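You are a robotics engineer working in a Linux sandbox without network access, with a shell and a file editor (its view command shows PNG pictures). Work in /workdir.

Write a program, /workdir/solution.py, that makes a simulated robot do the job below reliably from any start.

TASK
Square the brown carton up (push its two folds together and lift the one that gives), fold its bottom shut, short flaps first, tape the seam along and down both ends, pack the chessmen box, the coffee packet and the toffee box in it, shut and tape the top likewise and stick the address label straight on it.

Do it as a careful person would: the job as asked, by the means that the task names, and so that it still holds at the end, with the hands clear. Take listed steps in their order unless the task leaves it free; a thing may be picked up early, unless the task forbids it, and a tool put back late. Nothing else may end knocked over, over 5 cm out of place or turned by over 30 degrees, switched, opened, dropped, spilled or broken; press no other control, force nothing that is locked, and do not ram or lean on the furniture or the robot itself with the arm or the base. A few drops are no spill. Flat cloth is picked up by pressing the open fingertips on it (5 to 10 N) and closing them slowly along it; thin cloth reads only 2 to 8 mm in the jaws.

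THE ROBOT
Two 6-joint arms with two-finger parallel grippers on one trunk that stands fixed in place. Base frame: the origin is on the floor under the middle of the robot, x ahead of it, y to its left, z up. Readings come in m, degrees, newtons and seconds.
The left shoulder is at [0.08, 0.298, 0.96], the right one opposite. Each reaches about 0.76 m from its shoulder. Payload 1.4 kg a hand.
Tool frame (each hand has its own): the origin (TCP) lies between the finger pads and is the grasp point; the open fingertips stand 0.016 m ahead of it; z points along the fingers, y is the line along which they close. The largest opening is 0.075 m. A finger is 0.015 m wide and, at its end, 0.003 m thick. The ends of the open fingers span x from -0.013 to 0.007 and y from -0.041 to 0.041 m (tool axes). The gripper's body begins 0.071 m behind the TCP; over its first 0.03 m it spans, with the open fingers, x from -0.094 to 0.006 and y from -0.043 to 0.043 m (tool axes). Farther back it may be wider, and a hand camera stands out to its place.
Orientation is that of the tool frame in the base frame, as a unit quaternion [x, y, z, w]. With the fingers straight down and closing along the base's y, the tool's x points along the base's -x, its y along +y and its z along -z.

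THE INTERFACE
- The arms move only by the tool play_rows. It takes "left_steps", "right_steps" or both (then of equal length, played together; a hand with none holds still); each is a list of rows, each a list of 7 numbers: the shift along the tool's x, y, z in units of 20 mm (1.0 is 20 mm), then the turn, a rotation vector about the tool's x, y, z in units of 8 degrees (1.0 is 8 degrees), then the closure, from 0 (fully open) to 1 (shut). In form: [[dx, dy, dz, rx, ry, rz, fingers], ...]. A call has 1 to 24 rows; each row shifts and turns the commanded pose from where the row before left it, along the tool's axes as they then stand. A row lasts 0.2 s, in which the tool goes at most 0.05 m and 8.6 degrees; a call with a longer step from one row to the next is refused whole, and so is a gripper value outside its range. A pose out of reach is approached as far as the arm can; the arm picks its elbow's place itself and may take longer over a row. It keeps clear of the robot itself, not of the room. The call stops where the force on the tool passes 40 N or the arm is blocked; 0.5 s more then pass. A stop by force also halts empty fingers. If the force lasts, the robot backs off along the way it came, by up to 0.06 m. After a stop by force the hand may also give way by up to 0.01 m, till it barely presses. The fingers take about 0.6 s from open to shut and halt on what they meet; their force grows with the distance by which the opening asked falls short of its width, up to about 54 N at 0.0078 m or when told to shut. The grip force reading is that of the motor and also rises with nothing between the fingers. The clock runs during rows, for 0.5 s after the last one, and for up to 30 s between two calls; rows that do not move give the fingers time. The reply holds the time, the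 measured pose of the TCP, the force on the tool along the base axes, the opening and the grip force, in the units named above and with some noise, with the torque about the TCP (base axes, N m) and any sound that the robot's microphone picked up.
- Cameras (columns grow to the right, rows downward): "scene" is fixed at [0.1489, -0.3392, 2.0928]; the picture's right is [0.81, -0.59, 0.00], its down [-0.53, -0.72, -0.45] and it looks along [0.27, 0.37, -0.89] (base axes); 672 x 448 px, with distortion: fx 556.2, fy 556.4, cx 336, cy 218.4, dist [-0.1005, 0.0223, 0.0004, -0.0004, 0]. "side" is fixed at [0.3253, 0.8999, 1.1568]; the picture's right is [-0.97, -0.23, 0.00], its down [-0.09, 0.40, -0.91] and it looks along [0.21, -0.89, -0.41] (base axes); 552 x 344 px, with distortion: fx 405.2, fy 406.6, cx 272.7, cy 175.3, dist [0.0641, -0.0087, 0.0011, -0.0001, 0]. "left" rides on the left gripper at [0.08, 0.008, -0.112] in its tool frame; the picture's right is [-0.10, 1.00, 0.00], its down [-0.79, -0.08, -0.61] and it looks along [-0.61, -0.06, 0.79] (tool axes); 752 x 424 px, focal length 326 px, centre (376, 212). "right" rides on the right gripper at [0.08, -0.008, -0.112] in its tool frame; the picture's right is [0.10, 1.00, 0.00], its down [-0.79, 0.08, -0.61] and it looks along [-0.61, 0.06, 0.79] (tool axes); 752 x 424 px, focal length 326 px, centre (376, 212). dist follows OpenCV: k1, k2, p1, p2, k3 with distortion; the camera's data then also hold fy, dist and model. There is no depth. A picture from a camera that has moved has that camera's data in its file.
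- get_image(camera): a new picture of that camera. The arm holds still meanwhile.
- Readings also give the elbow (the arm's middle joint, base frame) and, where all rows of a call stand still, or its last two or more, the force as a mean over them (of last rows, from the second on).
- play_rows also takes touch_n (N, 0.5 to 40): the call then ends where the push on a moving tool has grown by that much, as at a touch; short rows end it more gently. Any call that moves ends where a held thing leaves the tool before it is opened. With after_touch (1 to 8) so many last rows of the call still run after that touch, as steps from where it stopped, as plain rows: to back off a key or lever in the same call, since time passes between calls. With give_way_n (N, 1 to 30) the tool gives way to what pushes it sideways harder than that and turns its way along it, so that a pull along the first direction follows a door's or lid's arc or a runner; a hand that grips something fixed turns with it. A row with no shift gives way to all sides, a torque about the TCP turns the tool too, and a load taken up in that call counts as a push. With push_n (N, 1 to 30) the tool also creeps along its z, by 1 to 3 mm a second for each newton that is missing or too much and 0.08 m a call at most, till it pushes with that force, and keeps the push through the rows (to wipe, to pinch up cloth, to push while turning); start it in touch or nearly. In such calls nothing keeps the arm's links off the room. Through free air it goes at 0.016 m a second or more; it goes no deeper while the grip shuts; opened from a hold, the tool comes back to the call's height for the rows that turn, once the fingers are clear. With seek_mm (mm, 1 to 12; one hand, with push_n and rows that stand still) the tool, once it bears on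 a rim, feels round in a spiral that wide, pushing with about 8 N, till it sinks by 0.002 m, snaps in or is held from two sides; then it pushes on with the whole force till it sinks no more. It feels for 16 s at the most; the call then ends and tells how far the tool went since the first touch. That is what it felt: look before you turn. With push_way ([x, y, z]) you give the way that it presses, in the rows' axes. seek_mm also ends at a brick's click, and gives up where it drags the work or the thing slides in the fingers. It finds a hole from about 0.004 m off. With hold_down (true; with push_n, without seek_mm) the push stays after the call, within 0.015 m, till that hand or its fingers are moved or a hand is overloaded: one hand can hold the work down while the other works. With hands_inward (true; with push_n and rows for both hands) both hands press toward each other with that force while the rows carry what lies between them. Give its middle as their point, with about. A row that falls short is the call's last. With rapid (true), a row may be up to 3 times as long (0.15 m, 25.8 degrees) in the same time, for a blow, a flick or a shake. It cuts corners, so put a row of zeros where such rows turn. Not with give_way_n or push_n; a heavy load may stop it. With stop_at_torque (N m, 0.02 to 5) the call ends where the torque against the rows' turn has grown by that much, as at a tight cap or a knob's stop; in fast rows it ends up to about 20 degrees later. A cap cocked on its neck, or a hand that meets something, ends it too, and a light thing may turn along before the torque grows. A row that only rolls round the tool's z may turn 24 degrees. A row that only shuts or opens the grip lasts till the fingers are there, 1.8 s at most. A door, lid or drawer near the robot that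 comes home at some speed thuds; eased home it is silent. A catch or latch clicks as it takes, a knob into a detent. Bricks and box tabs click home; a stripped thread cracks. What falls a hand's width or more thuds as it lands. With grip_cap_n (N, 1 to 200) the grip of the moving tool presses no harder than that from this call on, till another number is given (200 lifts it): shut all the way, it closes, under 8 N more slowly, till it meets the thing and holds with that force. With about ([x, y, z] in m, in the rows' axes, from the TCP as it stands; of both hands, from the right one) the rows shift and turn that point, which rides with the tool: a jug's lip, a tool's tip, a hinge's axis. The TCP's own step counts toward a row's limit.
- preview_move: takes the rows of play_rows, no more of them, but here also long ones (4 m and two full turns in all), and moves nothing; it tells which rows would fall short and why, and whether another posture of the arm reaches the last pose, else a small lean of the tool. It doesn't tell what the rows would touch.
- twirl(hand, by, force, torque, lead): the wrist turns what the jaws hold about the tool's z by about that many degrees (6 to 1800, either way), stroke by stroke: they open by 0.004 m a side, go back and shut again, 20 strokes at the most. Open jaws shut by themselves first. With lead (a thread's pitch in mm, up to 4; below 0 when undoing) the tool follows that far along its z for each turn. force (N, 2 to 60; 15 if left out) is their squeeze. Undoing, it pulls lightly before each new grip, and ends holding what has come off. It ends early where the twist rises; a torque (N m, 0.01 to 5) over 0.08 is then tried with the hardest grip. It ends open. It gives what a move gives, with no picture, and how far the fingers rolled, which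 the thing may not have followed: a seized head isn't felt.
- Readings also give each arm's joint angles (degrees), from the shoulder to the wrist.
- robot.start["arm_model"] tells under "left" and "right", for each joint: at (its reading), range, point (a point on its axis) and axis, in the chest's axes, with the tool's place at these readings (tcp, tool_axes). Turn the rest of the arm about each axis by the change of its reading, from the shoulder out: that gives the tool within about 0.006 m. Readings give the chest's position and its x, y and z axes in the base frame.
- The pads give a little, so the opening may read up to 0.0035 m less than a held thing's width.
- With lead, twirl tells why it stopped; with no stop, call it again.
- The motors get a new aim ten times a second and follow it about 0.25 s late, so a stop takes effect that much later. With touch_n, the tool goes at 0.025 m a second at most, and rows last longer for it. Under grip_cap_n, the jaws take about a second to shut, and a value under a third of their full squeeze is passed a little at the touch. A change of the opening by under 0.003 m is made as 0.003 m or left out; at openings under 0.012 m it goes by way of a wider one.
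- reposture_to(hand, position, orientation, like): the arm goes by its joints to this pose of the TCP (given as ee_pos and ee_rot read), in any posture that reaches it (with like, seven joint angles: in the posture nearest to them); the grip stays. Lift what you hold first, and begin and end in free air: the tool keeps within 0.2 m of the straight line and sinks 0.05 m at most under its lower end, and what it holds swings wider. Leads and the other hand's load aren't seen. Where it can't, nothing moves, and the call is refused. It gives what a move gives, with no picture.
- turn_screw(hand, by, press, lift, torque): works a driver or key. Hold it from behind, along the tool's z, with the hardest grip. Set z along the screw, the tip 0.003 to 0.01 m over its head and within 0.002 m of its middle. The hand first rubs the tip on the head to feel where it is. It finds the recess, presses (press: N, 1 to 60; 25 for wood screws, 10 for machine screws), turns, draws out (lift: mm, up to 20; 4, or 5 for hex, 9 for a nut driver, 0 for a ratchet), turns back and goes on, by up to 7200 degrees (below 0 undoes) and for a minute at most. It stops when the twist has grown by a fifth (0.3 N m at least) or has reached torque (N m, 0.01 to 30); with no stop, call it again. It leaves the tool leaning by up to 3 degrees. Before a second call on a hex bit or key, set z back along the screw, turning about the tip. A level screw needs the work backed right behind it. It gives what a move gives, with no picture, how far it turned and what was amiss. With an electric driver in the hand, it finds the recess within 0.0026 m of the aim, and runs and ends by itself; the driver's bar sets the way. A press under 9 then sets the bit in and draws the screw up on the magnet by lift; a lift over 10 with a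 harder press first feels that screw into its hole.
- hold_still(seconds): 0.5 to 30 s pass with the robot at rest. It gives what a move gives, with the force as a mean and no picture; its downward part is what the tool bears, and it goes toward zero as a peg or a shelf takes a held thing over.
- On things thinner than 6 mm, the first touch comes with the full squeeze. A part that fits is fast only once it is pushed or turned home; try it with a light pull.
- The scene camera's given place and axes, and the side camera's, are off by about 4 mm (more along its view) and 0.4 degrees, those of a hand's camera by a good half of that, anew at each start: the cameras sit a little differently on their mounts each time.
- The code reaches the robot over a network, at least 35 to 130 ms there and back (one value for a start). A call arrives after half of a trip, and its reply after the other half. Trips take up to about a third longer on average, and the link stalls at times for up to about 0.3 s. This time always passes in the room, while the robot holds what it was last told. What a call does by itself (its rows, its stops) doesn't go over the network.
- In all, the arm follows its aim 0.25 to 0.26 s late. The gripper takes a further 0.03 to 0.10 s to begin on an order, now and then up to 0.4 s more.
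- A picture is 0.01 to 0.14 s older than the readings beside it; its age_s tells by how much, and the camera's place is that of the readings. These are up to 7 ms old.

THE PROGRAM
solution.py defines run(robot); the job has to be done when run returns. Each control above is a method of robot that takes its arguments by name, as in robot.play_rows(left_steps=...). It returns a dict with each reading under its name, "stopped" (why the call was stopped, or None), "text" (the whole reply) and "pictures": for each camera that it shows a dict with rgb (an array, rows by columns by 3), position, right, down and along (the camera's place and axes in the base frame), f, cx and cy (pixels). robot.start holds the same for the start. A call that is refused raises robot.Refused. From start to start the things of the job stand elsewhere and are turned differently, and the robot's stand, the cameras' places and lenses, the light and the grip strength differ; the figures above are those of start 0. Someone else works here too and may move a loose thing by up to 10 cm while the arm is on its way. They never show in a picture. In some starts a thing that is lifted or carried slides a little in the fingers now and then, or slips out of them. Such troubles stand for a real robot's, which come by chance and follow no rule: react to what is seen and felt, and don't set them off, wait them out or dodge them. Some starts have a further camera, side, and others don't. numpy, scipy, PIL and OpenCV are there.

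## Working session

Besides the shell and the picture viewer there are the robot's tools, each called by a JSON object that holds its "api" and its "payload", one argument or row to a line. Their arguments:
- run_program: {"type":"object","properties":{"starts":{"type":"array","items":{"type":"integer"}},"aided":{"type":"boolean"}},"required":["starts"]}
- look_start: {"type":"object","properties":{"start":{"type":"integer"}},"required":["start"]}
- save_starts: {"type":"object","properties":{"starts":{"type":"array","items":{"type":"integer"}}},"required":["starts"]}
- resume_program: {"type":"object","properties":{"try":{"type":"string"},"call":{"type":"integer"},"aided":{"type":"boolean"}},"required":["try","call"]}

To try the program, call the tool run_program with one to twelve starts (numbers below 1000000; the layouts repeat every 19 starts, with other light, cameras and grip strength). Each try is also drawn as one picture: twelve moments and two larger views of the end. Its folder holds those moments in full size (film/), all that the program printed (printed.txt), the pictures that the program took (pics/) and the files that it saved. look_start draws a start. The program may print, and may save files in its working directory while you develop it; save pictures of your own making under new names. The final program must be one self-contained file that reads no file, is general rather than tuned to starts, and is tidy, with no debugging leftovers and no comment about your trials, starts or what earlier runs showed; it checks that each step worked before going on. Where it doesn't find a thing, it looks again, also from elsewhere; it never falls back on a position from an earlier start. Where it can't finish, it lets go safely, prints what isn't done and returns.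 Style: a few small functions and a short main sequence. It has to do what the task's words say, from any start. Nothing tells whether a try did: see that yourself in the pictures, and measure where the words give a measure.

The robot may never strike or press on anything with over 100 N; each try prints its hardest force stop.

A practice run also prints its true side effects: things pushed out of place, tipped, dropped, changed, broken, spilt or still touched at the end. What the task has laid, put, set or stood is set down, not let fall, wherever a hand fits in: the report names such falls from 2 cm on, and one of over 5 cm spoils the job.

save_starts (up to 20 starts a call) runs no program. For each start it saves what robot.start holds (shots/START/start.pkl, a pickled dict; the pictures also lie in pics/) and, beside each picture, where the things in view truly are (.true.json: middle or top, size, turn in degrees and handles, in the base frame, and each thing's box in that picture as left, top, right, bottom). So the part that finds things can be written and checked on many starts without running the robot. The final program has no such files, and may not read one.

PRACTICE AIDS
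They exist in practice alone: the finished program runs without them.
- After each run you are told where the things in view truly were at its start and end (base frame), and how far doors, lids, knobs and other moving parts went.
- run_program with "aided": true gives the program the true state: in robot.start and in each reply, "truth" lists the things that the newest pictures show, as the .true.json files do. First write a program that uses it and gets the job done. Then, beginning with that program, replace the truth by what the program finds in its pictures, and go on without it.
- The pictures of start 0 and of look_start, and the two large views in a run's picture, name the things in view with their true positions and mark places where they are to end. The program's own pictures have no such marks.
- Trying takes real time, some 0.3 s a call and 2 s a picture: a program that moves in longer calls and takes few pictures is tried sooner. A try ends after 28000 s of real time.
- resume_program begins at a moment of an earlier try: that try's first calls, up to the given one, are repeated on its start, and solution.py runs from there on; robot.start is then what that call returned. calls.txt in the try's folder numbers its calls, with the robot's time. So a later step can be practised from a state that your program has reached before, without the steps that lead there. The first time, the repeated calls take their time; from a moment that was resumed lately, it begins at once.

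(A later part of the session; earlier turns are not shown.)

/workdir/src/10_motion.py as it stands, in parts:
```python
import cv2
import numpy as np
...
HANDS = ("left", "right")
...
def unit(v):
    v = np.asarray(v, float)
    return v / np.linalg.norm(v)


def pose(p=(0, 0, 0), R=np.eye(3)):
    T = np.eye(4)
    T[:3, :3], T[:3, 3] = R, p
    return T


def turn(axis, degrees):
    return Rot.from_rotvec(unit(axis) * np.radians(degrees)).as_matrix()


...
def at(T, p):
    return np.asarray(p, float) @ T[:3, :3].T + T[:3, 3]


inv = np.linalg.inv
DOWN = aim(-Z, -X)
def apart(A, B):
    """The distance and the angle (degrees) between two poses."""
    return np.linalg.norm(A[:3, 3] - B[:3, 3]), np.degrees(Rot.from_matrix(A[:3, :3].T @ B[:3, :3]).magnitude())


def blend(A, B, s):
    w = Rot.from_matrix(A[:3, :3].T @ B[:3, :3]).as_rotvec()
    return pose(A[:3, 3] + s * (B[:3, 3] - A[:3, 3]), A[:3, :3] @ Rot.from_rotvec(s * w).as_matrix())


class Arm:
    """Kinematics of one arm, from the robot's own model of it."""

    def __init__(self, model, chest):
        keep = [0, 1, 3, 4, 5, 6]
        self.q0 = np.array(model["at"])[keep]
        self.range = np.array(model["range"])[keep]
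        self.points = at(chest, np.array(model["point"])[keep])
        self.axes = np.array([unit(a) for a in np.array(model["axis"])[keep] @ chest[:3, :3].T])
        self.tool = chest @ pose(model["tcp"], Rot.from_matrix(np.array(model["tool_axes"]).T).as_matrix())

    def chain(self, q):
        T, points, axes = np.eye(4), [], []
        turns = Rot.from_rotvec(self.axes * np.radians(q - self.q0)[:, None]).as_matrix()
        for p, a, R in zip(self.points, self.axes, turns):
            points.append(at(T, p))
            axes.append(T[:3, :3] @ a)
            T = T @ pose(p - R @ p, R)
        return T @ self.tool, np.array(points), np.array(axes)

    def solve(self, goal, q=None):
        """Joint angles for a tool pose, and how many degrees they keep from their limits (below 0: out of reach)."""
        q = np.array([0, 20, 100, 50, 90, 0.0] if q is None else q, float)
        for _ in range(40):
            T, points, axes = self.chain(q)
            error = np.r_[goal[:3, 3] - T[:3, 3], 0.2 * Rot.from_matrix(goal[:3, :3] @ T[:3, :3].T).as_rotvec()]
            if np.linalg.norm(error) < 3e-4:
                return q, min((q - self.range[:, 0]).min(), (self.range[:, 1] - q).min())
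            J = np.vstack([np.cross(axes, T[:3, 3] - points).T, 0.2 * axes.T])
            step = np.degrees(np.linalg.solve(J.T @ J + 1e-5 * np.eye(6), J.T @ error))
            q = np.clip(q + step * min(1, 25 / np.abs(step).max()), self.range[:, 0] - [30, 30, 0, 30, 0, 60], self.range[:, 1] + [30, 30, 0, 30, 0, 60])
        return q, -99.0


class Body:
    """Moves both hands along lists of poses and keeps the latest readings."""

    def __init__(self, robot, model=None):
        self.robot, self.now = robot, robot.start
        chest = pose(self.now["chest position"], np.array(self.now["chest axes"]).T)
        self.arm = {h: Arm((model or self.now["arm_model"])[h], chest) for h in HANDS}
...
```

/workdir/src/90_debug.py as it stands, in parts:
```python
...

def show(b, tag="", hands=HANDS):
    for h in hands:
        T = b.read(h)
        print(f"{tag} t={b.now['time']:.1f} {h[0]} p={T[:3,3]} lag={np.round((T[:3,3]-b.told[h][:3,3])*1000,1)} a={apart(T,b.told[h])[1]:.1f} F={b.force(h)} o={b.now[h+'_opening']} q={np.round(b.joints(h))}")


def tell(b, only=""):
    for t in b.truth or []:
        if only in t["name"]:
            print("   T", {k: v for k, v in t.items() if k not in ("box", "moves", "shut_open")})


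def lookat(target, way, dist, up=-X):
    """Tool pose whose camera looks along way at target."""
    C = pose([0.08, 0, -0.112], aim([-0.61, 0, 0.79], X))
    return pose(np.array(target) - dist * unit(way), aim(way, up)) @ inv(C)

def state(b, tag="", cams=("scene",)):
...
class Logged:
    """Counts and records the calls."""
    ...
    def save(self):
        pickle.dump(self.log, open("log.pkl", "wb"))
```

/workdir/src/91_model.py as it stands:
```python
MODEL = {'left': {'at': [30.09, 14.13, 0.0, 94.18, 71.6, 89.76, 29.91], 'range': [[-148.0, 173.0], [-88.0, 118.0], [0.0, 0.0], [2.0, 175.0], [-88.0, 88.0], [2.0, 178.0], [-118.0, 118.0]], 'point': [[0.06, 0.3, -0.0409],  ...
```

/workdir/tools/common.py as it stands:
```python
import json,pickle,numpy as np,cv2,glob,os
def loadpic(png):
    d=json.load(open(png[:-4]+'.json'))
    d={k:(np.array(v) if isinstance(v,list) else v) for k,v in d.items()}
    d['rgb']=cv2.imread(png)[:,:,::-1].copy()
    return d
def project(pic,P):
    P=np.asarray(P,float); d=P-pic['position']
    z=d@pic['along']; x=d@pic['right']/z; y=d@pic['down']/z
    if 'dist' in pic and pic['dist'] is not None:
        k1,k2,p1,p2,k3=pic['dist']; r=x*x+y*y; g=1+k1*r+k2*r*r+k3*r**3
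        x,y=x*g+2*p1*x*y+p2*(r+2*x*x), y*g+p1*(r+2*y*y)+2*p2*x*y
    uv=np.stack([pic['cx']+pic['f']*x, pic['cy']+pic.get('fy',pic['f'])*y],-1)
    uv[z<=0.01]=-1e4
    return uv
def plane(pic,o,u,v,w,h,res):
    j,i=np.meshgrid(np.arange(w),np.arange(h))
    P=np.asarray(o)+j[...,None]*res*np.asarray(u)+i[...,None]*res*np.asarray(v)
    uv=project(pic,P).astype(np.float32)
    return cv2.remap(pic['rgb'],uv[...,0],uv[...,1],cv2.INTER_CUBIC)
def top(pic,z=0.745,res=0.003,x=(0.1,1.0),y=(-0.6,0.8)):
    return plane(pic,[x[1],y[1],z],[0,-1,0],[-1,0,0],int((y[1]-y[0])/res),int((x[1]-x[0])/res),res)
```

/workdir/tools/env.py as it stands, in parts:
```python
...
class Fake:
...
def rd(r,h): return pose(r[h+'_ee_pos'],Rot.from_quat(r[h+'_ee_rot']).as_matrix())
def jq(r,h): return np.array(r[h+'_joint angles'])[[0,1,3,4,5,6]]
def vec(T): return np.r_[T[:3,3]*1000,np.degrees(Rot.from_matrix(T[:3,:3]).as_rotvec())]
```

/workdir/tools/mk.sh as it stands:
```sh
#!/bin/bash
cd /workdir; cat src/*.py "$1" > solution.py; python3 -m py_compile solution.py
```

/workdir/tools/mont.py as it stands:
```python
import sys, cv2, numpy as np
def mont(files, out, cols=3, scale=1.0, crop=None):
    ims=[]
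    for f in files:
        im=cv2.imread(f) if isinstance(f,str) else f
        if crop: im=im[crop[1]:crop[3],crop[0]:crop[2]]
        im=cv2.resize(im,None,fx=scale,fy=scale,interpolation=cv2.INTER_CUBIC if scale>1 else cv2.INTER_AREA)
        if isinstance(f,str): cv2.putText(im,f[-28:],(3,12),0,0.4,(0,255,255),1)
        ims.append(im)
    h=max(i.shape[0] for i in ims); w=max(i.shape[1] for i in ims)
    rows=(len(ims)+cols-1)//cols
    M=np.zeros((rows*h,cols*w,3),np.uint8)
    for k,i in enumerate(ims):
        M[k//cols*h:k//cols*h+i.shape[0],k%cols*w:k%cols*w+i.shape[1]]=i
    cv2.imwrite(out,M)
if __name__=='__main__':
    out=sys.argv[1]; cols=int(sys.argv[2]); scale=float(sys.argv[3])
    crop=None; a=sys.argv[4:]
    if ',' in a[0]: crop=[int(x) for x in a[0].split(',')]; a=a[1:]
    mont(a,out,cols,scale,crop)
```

```bash
cd /workdir; python3 - <<'E'
s=open('src/10_motion.py').read()
s=s[:s.index('class Arm:')].replace('import cv2','import re\n\nimport cv2')
s+='''class Arm:
    """Closed-form kinematics of one arm. Joint angles are in degrees, as the robot reads them."""

    STIFFNESS = np.radians([80, 80, 80, 10, 10, 10])

    def __init__(self, model, chest):
        base, shoulder, _, elbow, wrist, bend, roll = np.array(model["point"]) + chest
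        q, tool = np.radians(model["at"]), pose(model["tcp"] + np.array(chest), np.array(model["tool_axes"]).T)
        self.range = np.delete(model["range"], 2, axis=0)
        self.base, self.side = np.r_[base[:2], shoulder[2]], np.sign(model["axis"][0][2])
        self.inset, self.upper, self.fore = (np.linalg.norm(d) for d in (shoulder - self.base, elbow - shoulder, wrist - elbow))
        self.crook = q[1] + q[3] - np.arccos((wrist - elbow)[2] / self.fore)
        link = unit(np.cross(model["axis"][4], model["axis"][5]))
        link *= (bend - wrist) @ link
        self.link, self.centre = np.linalg.norm(link), at(inv(tool), wrist + link)
        self.offset = np.zeros(6)

    def chain(self, q):
        """The tool's pose, and a point on each joint's axis with that axis."""
        a = np.radians(q)
        out = np.array([np.cos(a[0]), self.side * np.sin(a[0]), 0])
        across = np.array([-out[1], out[0], 0])
        upper, fore, link, bend = (np.sin(t) * out + np.cos(t) * Z for t in (a[1], a[1] + a[2] - self.crook, a[1:4].sum(), a[1:4].sum() + np.pi / 2))
        shoulder, elbow, wrist, centre = self.base + np.cumsum([self.inset * out, self.upper * upper, self.fore * fore, self.link * link], axis=0)
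        z = np.sin(a[4]) * link + self.side * np.cos(a[4]) * across
        y = np.sin(a[4]) * across - self.side * np.cos(a[4]) * link
        c, s = np.cos(a[5]), self.side * np.sin(a[5])
        R = np.column_stack([c * bend + s * y, c * y - s * bend, z])
        return pose(centre - R @ self.centre, R), np.array([self.base, shoulder, elbow, wrist, centre, centre]), np.array([self.side * Z, across, across, across, self.side * bend, self.side * z])

    def solve(self, T):
        """Joint angles for a tool pose, and how many degrees they keep from their limits (below 0: out of reach)."""
        reach = at(T, self.centre) - self.base
        yaw = np.arctan2(reach[1], reach[0])
        out, across = np.array([[np.cos(yaw), np.sin(yaw), 0], [-np.sin(yaw), np.cos(yaw), 0]])
        z = T[:3, 2]
        pitch = np.pi - np.arctan2(z @ out, -z[2])
        bend = np.cos(pitch) * out - np.sin(pitch) * Z
        r, h = reach @ out - self.inset - self.link * np.sin(pitch), reach[2] - self.link * np.cos(pitch)
        cosine = (r * r + h * h - self.upper ** 2 - self.fore ** 2) / (2 * self.upper * self.fore)
        elbow = np.arccos(np.clip(cosine, -1, 1))
        shoulder = np.arctan2(r, h) - np.arctan2(self.fore * np.sin(elbow), self.upper + self.fore * np.cos(elbow))
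        roll = self.side * np.arctan2(-T[:3, 1] @ bend, T[:3, 0] @ bend)
        q = np.degrees([self.side * yaw, shoulder, elbow + self.crook, pitch - shoulder - elbow - self.crook, np.arccos(np.clip(self.side * z @ across, -1, 1)), roll])
        read = q - self.offset
        return q, min((read - self.range[:, 0]).min(), (self.range[:, 1] - read).min(), (0.985 - cosine) * 150)

    def jacobian(self, q):
        T, points, axes = self.chain(q)
        return np.vstack([np.cross(axes, T[:3, 3] - points).T, axes.T])

    def order(self, T, wrench):
        """The pose to command so that the soft arm is truly at T while it exerts this force and torque."""
        q = self.solve(T)[0]
        q = q - self.offset + wrench @ self.jacobian(q) / self.STIFFNESS
        return self.chain(np.clip(q, self.range[:, 0] + [1, 1, 18, 1, 1, 1], self.range[:, 1] - 1))[0]


class Step:
    """A pose of the tool with the force that a point of the tool exerts there."""

    def __init__(self, T, force=(0, 0, 0), point=(0, 0, 0.016)):
        self.T, self.wrench = T, np.r_[force, np.cross(T[:3, :3] @ point, force)]

    def toward(self, other, s):
        step = Step(blend(self.T, other.T, s))
        step.wrench = self.wrench + s * (other.wrench - self.wrench)
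        return step


class Body:
    """Moves both hands through true poses and keeps the latest readings."""

    def __init__(self, robot, model=None):
        self.robot, self.now = robot, robot.start
        self.arm = {h: Arm((model or self.now["arm_model"])[h], self.now["chest position"]) for h in HANDS}
        self.told = {h: self.read(h) for h in HANDS}
        self.goal = {h: Step(self.told[h]) for h in HANDS}
        self.closure = {h: 0.0 for h in HANDS}
        self.load = {h: (0, np.zeros(3)) for h in HANDS}

    def read(self, hand):
        return pose(self.now[hand + "_ee_pos"], Rot.from_quat(self.now[hand + "_ee_rot"]).as_matrix())

    def joints(self, hand):
        return self.arm[hand].solve(self.read(hand))[0] + self.arm[hand].offset

    def tool(self, hand):
        return self.arm[hand].chain(self.joints(hand))[0]

    def force(self, hand):
        return np.array(self.now[hand + "_ft_force"])

    def opening(self, hand):
        return self.now[hand + "_opening"]

    def picture(self, camera):
        reply = self.robot.get_image(camera=camera)
        self.truth = reply.get("truth")
        return reply["pictures"][camera]

    def play(self, tracks, **options):
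        """Play one step a row. Returns why the robot stopped early, if it did."""
        for first in range(0, len(next(iter(tracks.values()))), 24):
            rows, orders = {}, {}
            for hand, track in tracks.items():
                weight, centre = self.load[hand]
                orders[hand] = [self.told[hand]] + [self.arm[hand].order(s.T, s.wrench + Step(s.T, weight * Z, centre).wrench) for s in track[first:first + 24]]
                shifts = [inv(A) @ B for A, B in zip(orders[hand], orders[hand][1:])]
                rows[hand + "_steps"] = [np.r_[D[:3, 3] / 0.02, Rot.from_matrix(D[:3, :3]).as_rotvec(degrees=True) / 8, self.closure[hand]].tolist() for D in shifts]
                self.told[hand], self.goal[hand] = orders[hand][-1], track[first:first + 24][-1]
            self.now = self.robot.play_rows(**rows, **options)
            why = self.now["stopped"] or next((f"{k}: {v}" for k, v in self.now.items() if "out of reach" in k), None)
            if why:
                print("   STOP", why[:130])
                for hand in tracks:
                    self.told[hand], self.goal[hand] = self.read(hand), Step(self.tool(hand))
                return why
        return None

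    def move(self, speed=0.15, spin=35, rest=0, **ways):
        """Each named hand goes straight through its poses or steps; the hands keep time with each other."""
        options = {k: ways.pop(k) for k in list(ways) if k not in HANDS}
        ways = {h: [self.goal[h]] + [s if isinstance(s, Step) else Step(s) for s in (w if isinstance(w, list) else [w])] for h, w in ways.items()}
        tracks = {h: [] for h in ways}
        for i in range(1, max(map(len, ways.values()))):
            legs = {h: (w[min(i - 1, len(w) - 1)], w[min(i, len(w) - 1)]) for h, w in ways.items()}
            seconds = max(max(np.array(apart(a.T, b.T)) / (speed, spin)) + np.linalg.norm(a.wrench[:3] - b.wrench[:3]) / 20 for a, b in legs.values())
            n = max(1, int(np.ceil(seconds / 0.2 - 1e-6)))
            for h, (a, b) in legs.items():
                tracks[h] += [a.toward(b, (k + 1) / n) for k in range(n)]
        return self.play({h: t + t[-1:] * rest for h, t in tracks.items()}, **options)

    def swing(self, hand, T, speed=0.2, spin=38, rest=0):
        """Go to a pose on a straight line of the joints."""
        arm = self.arm[hand]
        q0, q1 = arm.solve(self.goal[hand].T)[0], arm.solve(T)[0]
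        way = [arm.chain(q)[0] for q in np.linspace(q0, q1, 11)]
        n = int(np.ceil(50 * max(max(d / speed, a / spin) for d, a in map(apart, way, way[1:])))) or 1
        track = [Step(arm.chain(q)[0]) for q in np.linspace(q0, q1, n + 1)[1:]]
        return self.play({hand: track + track[-1:] * rest})

    def grip(self, hand, closure, rows=1, **options):
        self.closure[hand] = closure
        return self.play({hand: [self.goal[hand]] * rows}, **options)


TIP = 0.016


def tip(p, R, point=(0, 0, TIP)):
    """The tool pose that puts this point of the tool at p."""
    return pose(np.asarray(p) - R @ point, R)
'''
open('src/10_motion.py','w').write(s)
s=open('src/90_debug.py').read()
a=s.index('def show'); c=s.index('def tell')
s=s[:a]+'''def show(b, tag="", hands=HANDS):
    for h in hands:
        T, G = b.tool(h), b.goal[h].T
        print(f"{tag} #{getattr(b.robot,'n','')} {h[0]} tip={at(T,(0,0,TIP))} lag={np.round((at(T,(0,0,TIP))-at(G,(0,0,TIP)))*1000,1)} a={apart(T,G)[1]:.1f} F={b.force(h)} o={b.now[h+'_opening']} m={b.arm[h].solve(T)[1]:.0f}")


def begin(robot, first=0):
    robot = Logged(robot, first)
    b = robot.body = Body(robot, MODEL)
    b.arm["left"].offset = np.array([-1.55, 0.03, 0.53, -0.66, -3.37, -1.76])
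    b.arm["right"].offset = np.array([-1.76, 0.96, 0.08, 0.68, -3.25, -1.65])
    b.goal = {h: Step(b.tool(h)) for h in HANDS}
    return b


'''+s[c:]
s=s.replace('''open("log.pkl", "wb"))''','''open("log.pkl", "wb"))
        print(" " * 3000)''')
open('src/90_debug.py','w').write(s)
E
python3 - <<'E'
exec(open('/workdir/tools/env.py').read())
b=Body(Fake(16)); log=[r for r in pickle.load(open('runs/008_start16/log.pkl','rb')) if r['name']=='play_rows']
for h in HANDS:
    A=b.arm[h]; print({k:v for k,v in vars(A).items() if k!='range'})
    print(np.abs([A.solve(rd(r,h))[0]-jq(r,h) for r in log]).max(0), np.abs([vec(inv(A.chain(jq(r,h))[0])@rd(r,h)) for r in log]).max(0), np.abs([vec(inv(A.chain(A.solve(rd(r,h))[0])[0])@rd(r,h)) for r in log]).max())
    q=jq(log[5],h); J=A.jacobian(q); T=A.chain(q)[0]
    print(np.abs(np.array([np.r_[(A.chain(q+d)[0]-T)[:3,3],Rot.from_matrix(A.chain(q+d)[0][:3,:3]@T[:3,:3].T).as_rotvec()]/np.radians(.01) for d in np.eye(6)*.01]).T-J).max())
    print('friction lag',np.std([A.solve(rd(r,h))[0]-A.solve(r['told'][h])[0] for r in log],0))
E
cat > exp/e2.py <<'E'
def run(robot):
    b=begin(robot)
    b.closure.update(left=1,right=1)
    RR=turn(X,40)@DOWN; RL=turn(X,-40)@DOWN
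    eL=(0,-0.003,TIP); eR=(0,0.003,TIP)
    b.swing('left',tip((0.425,0.31,0.8),RL)); b.swing('right',tip((0.425,-0.08,0.8),RR))
    b.move(left=tip((0.425,0.31,0.755),RL),right=tip((0.425,-0.08,0.755),RR))
    b.move(left=Step(tip((0.425,0.31,0.742),RL,eL),-3*Z),right=Step(tip((0.425,-0.08,0.742),RR,eR),-3*Z),speed=0.03); show(b,'table')
    zl=at(b.tool('left'),eL)[2]-0.7439; zr=at(b.tool('right'),eR)[2]-0.7439; print(zl,zr)
    for hl,hr in ((0.0045,0.0087),(0.0045,0.007),(0.0045,0.0105),(0.003,0.0087),(0.006,0.0087)):
        L=lambda y,F=0: Step(tip((0.425,y,0.74+hl+zl),RL,eL),-F*Y); R=lambda y,F=0,dz=0: Step(tip((0.425,y,0.74+hr+zr+dz),RR,eR),F*Y)
        b.move(left=L(0.308),right=R(-0.078),speed=0.03)
        b.move(left=L(0.3),right=R(-0.07),speed=0.03)
        for F,dz in ((3,0),(8,0),(8,0.005),(14,0.005),(20,0.005)):
            b.move(left=L(0.3,F),right=R(-0.07,F,dz),speed=0.03); show(b,f'{hl} {hr} {F}'); T=state(b,'',())
            if at(b.tool('left'),eL)[1]-at(b.tool('right'),eR)[1]<0.352: break
        else:
            b.move(left=L(0.3),right=R(-0.07),speed=0.03); continue
        break
    state(b,'',('side','left','right'))
    b.robot.save()
E
tools/mk.sh exp/e2.py
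```

```text
{'base': array([0.0601, 0.3   , 0.9599]), 'side': np.float64(-1.0), 'inset': np.float64(0.019982242116439286), 'upper': np.float64(0.26398532156163534), 'fore': np.float64(0.25224147161004273), 'crook': np.float64(0.24019736859875684), 'link': np.float64(0.07396730710861046), 'centre': array([-0.044 ,  0.    , -0.1663]), 'offset': array([0., 0., 0., 0., 0., 0.])}
[0.1042 0.1902 0.1852 0.208  0.0994 0.1331] [0.5187 0.5488 0.4034 0.1145 0.1694 0.1467] 2.220446049250313e-13
2.374979283885359e-05
friction lag [0.0653 0.2512 0.2161 0.1696 0.221  0.1395]
{'base': array([ 0.0601, -0.3   ,  0.9599]), 'side': np.float64(1.0), 'inset': np.float64(0.02006638980982878), 'upper': np.float64(0.26398289717328294), 'fore': np.float64(0.2522666446441145), 'crook': np.float64(0.24038644455258673), 'link': np.float64(0.07406661142644168), 'centre': array([-0.0441, -0.    , -0.1663]), 'offset': array([0., 0., 0., 0., 0., 0.])}
[0.0871 0.193  0.2593 0.1952 0.1625 0.1302] [0.6858 0.585  0.5581 0.1671 0.175  0.1293] 2.220446049250313e-13
2.127849756577982e-05
friction lag [0.0982 0.1547 0.2473 0.1623 0.1755 0.1978]
```

```bash
cd /workdir; ls; cat exp/e2.py; ls runs
```

```text
__pycache__
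exp
pics
runs
shots
solution.py
src
start0
tools
v
def run(robot):
    b=begin(robot)
    b.closure.update(left=1,right=1)
    RR=turn(X,40)@DOWN; RL=turn(X,-40)@DOWN
    eL=(0,-0.003,TIP); eR=(0,0.003,TIP)
    b.swing('left',tip((0.425,0.31,0.8),RL)); b.swing('right',tip((0.425,-0.08,0.8),RR))
    b.move(left=tip((0.425,0.31,0.755),RL),right=tip((0.425,-0.08,0.755),RR))
    b.move(left=Step(tip((0.425,0.31,0.742),RL,eL),-3*Z),right=Step(tip((0.425,-0.08,0.742),RR,eR),-3*Z),speed=0.03); show(b,'table')
    zl=at(b.tool('left'),eL)[2]-0.7439; zr=at(b.tool('right'),eR)[2]-0.7439; print(zl,zr)
    for hl,hr in ((0.0045,0.0087),(0.0045,0.007),(0.0045,0.0105),(0.003,0.0087),(0.006,0.0087)):
        L=lambda y,F=0: Step(tip((0.425,y,0.74+hl+zl),RL,eL),-F*Y); R=lambda y,F=0,dz=0: Step(tip((0.425,y,0.74+hr+zr+dz),RR,eR),F*Y)
        b.move(left=L(0.308),right=R(-0.078),speed=0.03)
        b.move(left=L(0.3),right=R(-0.07),speed=0.03)
        for F,dz in ((3,0),(8,0),(8,0.005),(14,0.005),(20,0.005)):
            b.move(left=L(0.3,F),right=R(-0.07,F,dz),speed=0.03); show(b,f'{hl} {hr} {F}'); T=state(b,'',())
            if at(b.tool('left'),eL)[1]-at(b.tool('right'),eR)[1]<0.352: break
        else:
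            b.move(left=L(0.3),right=R(-0.07),speed=0.03); continue
        break
    state(b,'',('side','left','right'))
    b.robot.save()
002_start16
003_start16
004_start16
005_start16
006_start16
007_start16
008_start16
008_start35
008_start54
```

```bash
cd /workdir; cat src/10_motion.py; cat src/90_debug.py
```

```text
import re

import cv2
import numpy as np
from scipy.spatial.transform import Rotation as Rot

HANDS = ("left", "right")
X, Y, Z = np.eye(3)


def unit(v):
    v = np.asarray(v, float)
    return v / np.linalg.norm(v)


def pose(p=(0, 0, 0), R=np.eye(3)):
    T = np.eye(4)
    T[:3, :3], T[:3, 3] = R, p
    return T


def turn(axis, degrees):
    return Rot.from_rotvec(unit(axis) * np.radians(degrees)).as_matrix()


def aim(z, x):
    """The tool's axes with the fingers along z and the camera's side toward x."""
    z = unit(z)
    y = unit(np.cross(z, x))
    return np.column_stack([np.cross(y, z), y, z])


def at(T, p):
    return np.asarray(p, float) @ T[:3, :3].T + T[:3, 3]


inv = np.linalg.inv
DOWN = aim(-Z, -X)


def apart(A, B):
    """The distance and the angle (degrees) between two poses."""
    return np.linalg.norm(A[:3, 3] - B[:3, 3]), np.degrees(Rot.from_matrix(A[:3, :3].T @ B[:3, :3]).magnitude())


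def blend(A, B, s):
    w = Rot.from_matrix(A[:3, :3].T @ B[:3, :3]).as_rotvec()
    return pose(A[:3, 3] + s * (B[:3, 3] - A[:3, 3]), A[:3, :3] @ Rot.from_rotvec(s * w).as_matrix())


class Arm:
    """Closed-form kinematics of one arm. Joint angles are in degrees, as the robot reads them."""

    STIFFNESS = np.radians([80, 80, 80, 10, 10, 10])

    def __init__(self, model, chest):
        base, shoulder, _, elbow, wrist, bend, roll = np.array(model["point"]) + chest
        q, tool = np.radians(model["at"]), pose(model["tcp"] + np.array(chest), np.array(model["tool_axes"]).T)
        self.range = np.delete(model["range"], 2, axis=0)
        self.base, self.side = np.r_[base[:2], shoulder[2]], np.sign(model["axis"][0][2])
        self.inset, self.upper, self.fore = (np.linalg.norm(d) for d in (shoulder - self.base, elbow - shoulder, wrist - elbow))
        self.crook = q[1] + q[3] - np.arccos((wrist - elbow)[2] / self.fore)
        link = unit(np.cross(model["axis"][4], model["axis"][5]))
        link *= (bend - wrist) @ link
        self.link, self.centre = np.linalg.norm(link), at(inv(tool), wrist + link)
        self.offset = np.zeros(6)

    def chain(self, q):
        """The tool's pose, and a point on each joint's axis with that axis."""
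        a = np.radians(q)
        out = np.array([np.cos(a[0]), self.side * np.sin(a[0]), 0])
        across = np.array([-out[1], out[0], 0])
        upper, fore, link, bend = (np.sin(t) * out + np.cos(t) * Z for t in (a[1], a[1] + a[2] - self.crook, a[1:4].sum(), a[1:4].sum() + np.pi / 2))
        shoulder, elbow, wrist, centre = self.base + np.cumsum([self.inset * out, self.upper * upper, self.fore * fore, self.link * link], axis=0)
        z = np.sin(a[4]) * link + self.side * np.cos(a[4]) * across
        y = np.sin(a[4]) * across - self.side * np.cos(a[4]) * link
        c, s = np.cos(a[5]), self.side * np.sin(a[5])
        R = np.column_stack([c * bend + s * y, c * y - s * bend, z])
        return pose(centre - R @ self.centre, R), np.array([self.base, shoulder, elbow, wrist, centre, centre]), np.array([self.side * Z, across, across, across, self.side * bend, self.side * z])

    def solve(self, T):
        """Joint angles for a tool pose, and how many degrees they keep from their limits (below 0: out of reach)."""
        reach = at(T, self.centre) - self.base
        yaw = np.arctan2(reach[1], reach[0])
        out, across = np.array([[np.cos(yaw), np.sin(yaw), 0], [-np.sin(yaw), np.cos(yaw), 0]])
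        z = T[:3, 2]
        pitch = np.pi - np.arctan2(z @ out, -z[2])
        bend = np.cos(pitch) * out - np.sin(pitch) * Z
        r, h = reach @ out - self.inset - self.link * np.sin(pitch), reach[2] - self.link * np.cos(pitch)
        cosine = (r * r + h * h - self.upper ** 2 - self.fore ** 2) / (2 * self.upper * self.fore)
        elbow = np.arccos(np.clip(cosine, -1, 1))
        shoulder = np.arctan2(r, h) - np.arctan2(self.fore * np.sin(elbow), self.upper + self.fore * np.cos(elbow))
        roll = self.side * np.arctan2(-T[:3, 1] @ bend, T[:3, 0] @ bend)
        q = np.degrees([self.side * yaw, shoulder, elbow + self.crook, pitch - shoulder - elbow - self.crook, np.arccos(np.clip(self.side * z @ across, -1, 1)), roll])
        read = q - self.offset
        return q, min((read - self.range[:, 0]).min(), (self.range[:, 1] - read).min(), (0.985 - cosine) * 150)

    def jacobian(self, q):
        T, points, axes = self.chain(q)
        return np.vstack([np.cross(axes, T[:3, 3] - points).T, axes.T])

    def order(self, T, wrench):
        """The pose to command so that the soft arm is truly at T while it exerts this force and torque."""
        q = self.solve(T)[0]
        q = q - self.offset + wrench @ self.jacobian(q) / self.STIFFNESS
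        return self.chain(np.clip(q, self.range[:, 0] + [1, 1, 18, 1, 1, 1], self.range[:, 1] - 1))[0]


class Step:
    """A pose of the tool with the force that a point of the tool exerts there."""

    def __init__(self, T, force=(0, 0, 0), point=(0, 0, 0.016)):
        self.T, self.wrench = T, np.r_[force, np.cross(T[:3, :3] @ point, force)]

    def toward(self, other, s):
        step = Step(blend(self.T, other.T, s))
        step.wrench = self.wrench + s * (other.wrench - self.wrench)
        return step


class Body:
    """Moves both hands through true poses and keeps the latest readings."""

    def __init__(self, robot, model=None):
        self.robot, self.now = robot, robot.start
        self.arm = {h: Arm((model or self.now["arm_model"])[h], self.now["chest position"]) for h in HANDS}
        self.told = {h: self.read(h) for h in HANDS}
        self.goal = {h: Step(self.told[h]) for h in HANDS}
        self.closure = {h: 0.0 for h in HANDS}
        self.load = {h: (0, np.zeros(3)) for h in HANDS}

    def read(self, hand):
        return pose(self.now[hand + "_ee_pos"], Rot.from_quat(self.now[hand + "_ee_rot"]).as_matrix())

    def joints(self, hand):
        return self.arm[hand].solve(self.read(hand))[0] + self.arm[hand].offset

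    def tool(self, hand):
        return self.arm[hand].chain(self.joints(hand))[0]

    def force(self, hand):
        return np.array(self.now[hand + "_ft_force"])

    def opening(self, hand):
        return self.now[hand + "_opening"]

    def picture(self, camera):
        reply = self.robot.get_image(camera=camera)
        self.truth = reply.get("truth")
        return reply["pictures"][camera]

    def play(self, tracks, **options):
        """Play one step a row. Returns why the robot stopped early, if it did."""
        for first in range(0, len(next(iter(tracks.values()))), 24):
            rows, orders = {}, {}
            for hand, track in tracks.items():
                weight, centre = self.load[hand]
                orders[hand] = [self.told[hand]] + [self.arm[hand].order(s.T, s.wrench + Step(s.T, weight * Z, centre).wrench) for s in track[first:first + 24]]
                shifts = [inv(A) @ B for A, B in zip(orders[hand], orders[hand][1:])]
                rows[hand + "_steps"] = [np.r_[D[:3, 3] / 0.02, Rot.from_matrix(D[:3, :3]).as_rotvec(degrees=True) / 8, self.closure[hand]].tolist() for D in shifts]
                self.told[hand], self.goal[hand] = orders[hand][-1], track[first:first + 24][-1]
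            self.now = self.robot.play_rows(**rows, **options)
            why = self.now["stopped"] or next((f"{k}: {v}" for k, v in self.now.items() if "out of reach" in k), None)
            if why:
                print("   STOP", why[:130])
                for hand in tracks:
                    self.told[hand], self.goal[hand] = self.read(hand), Step(self.tool(hand))
                return why
        return None

    def move(self, speed=0.15, spin=35, rest=0, **ways):
        """Each named hand goes straight through its poses or steps; the hands keep time with each other."""
        options = {k: ways.pop(k) for k in list(ways) if k not in HANDS}
        ways = {h: [self.goal[h]] + [s if isinstance(s, Step) else Step(s) for s in (w if isinstance(w, list) else [w])] for h, w in ways.items()}
        tracks = {h: [] for h in ways}
        for i in range(1, max(map(len, ways.values()))):
            legs = {h: (w[min(i - 1, len(w) - 1)], w[min(i, len(w) - 1)]) for h, w in ways.items()}
            seconds = max(max(np.array(apart(a.T, b.T)) / (speed, spin)) + np.linalg.norm(a.wrench[:3] - b.wrench[:3]) / 20 for a, b in legs.values())
            n = max(1, int(np.ceil(seconds / 0.2 - 1e-6)))
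            for h, (a, b) in legs.items():
                tracks[h] += [a.toward(b, (k + 1) / n) for k in range(n)]
        return self.play({h: t + t[-1:] * rest for h, t in tracks.items()}, **options)

    def swing(self, hand, T, speed=0.2, spin=38, rest=0):
        """Go to a pose on a straight line of the joints."""
        arm = self.arm[hand]
        q0, q1 = arm.solve(self.goal[hand].T)[0], arm.solve(T)[0]
        way = [arm.chain(q)[0] for q in np.linspace(q0, q1, 11)]
        n = int(np.ceil(50 * max(max(d / speed, a / spin) for d, a in map(apart, way, way[1:])))) or 1
        track = [Step(arm.chain(q)[0]) for q in np.linspace(q0, q1, n + 1)[1:]]
        return self.play({hand: track + track[-1:] * rest})

    def grip(self, hand, closure, rows=1, **options):
        self.closure[hand] = closure
        return self.play({hand: [self.goal[hand]] * rows}, **options)


TIP = 0.016


def tip(p, R, point=(0, 0, TIP)):
    """The tool pose that puts this point of the tool at p."""
    return pose(np.asarray(p) - R @ point, R)


np.set_printoptions(precision=4, suppress=True, linewidth=200)


def show(b, tag="", hands=HANDS):
    for h in hands:
        T, G = b.tool(h), b.goal[h].T
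        print(f"{tag} #{getattr(b.robot,'n','')} {h[0]} tip={at(T,(0,0,TIP))} lag={np.round((at(T,(0,0,TIP))-at(G,(0,0,TIP)))*1000,1)} a={apart(T,G)[1]:.1f} F={b.force(h)} o={b.now[h+'_opening']} m={b.arm[h].solve(T)[1]:.0f}")


def begin(robot, first=0):
    robot = Logged(robot, first)
    b = robot.body = Body(robot, MODEL)
    b.arm["left"].offset = np.array([-1.55, 0.03, 0.53, -0.66, -3.37, -1.76])
    b.arm["right"].offset = np.array([-1.76, 0.96, 0.08, 0.68, -3.25, -1.65])
    b.goal = {h: Step(b.tool(h)) for h in HANDS}
    return b


def tell(b, only=""):
    for t in b.truth or []:
        if only in t["name"]:
            print("   T", {k: v for k, v in t.items() if k not in ("box", "moves", "shut_open")})


def lookat(target, way, dist, up=-X):
    """Tool pose whose camera looks along way at target."""
    C = pose([0.08, 0, -0.112], aim([-0.61, 0, 0.79], X))
    return pose(np.array(target) - dist * unit(way), aim(way, up)) @ inv(C)


def state(b, tag="", cams=("scene",)):
    T = {}
    for c in cams:
        b.picture(c)
        T.update({t["name"]: t for t in b.truth or []})
    if not cams:
        T.update({t["name"]: t for t in b.now.get("truth") or []})
    short = lambda n: "".join(w[0] for w in n.split()[2:])
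    c = T.get("brown carton", {})
    print(f"{tag} t={b.now['time']:.0f} C={c.get('centre')} y={c.get('yaw')} t={c.get('tilt')}", " ".join(f"{short(n)}={t['now']:.0f}" for n, t in sorted(T.items(), key=lambda a: short(a[0])[::-1]) if "now" in t))
    return T


import pickle


class Logged:
    """Counts and records the calls."""

    def __init__(self, robot, first=0):
        self.robot, self.start, self.Refused, self.n, self.log, self.body = robot, robot.start, robot.Refused, first, [], None

    def __getattr__(self, name):
        def call(**k):
            r = getattr(self.robot, name)(**k)
            self.n += 1
            self.log.append(dict(n=self.n, name=name, told={h: self.body.told[h].copy() for h in HANDS} if self.body else None, args={a: v for a, v in k.items() if "steps" not in a}, **{a: v for a, v in r.items() if a not in ("pictures", "text")}))
            return r
        return call

    def save(self):
        pickle.dump(self.log, open("log.pkl", "wb"))
        print(" " * 3000)
```

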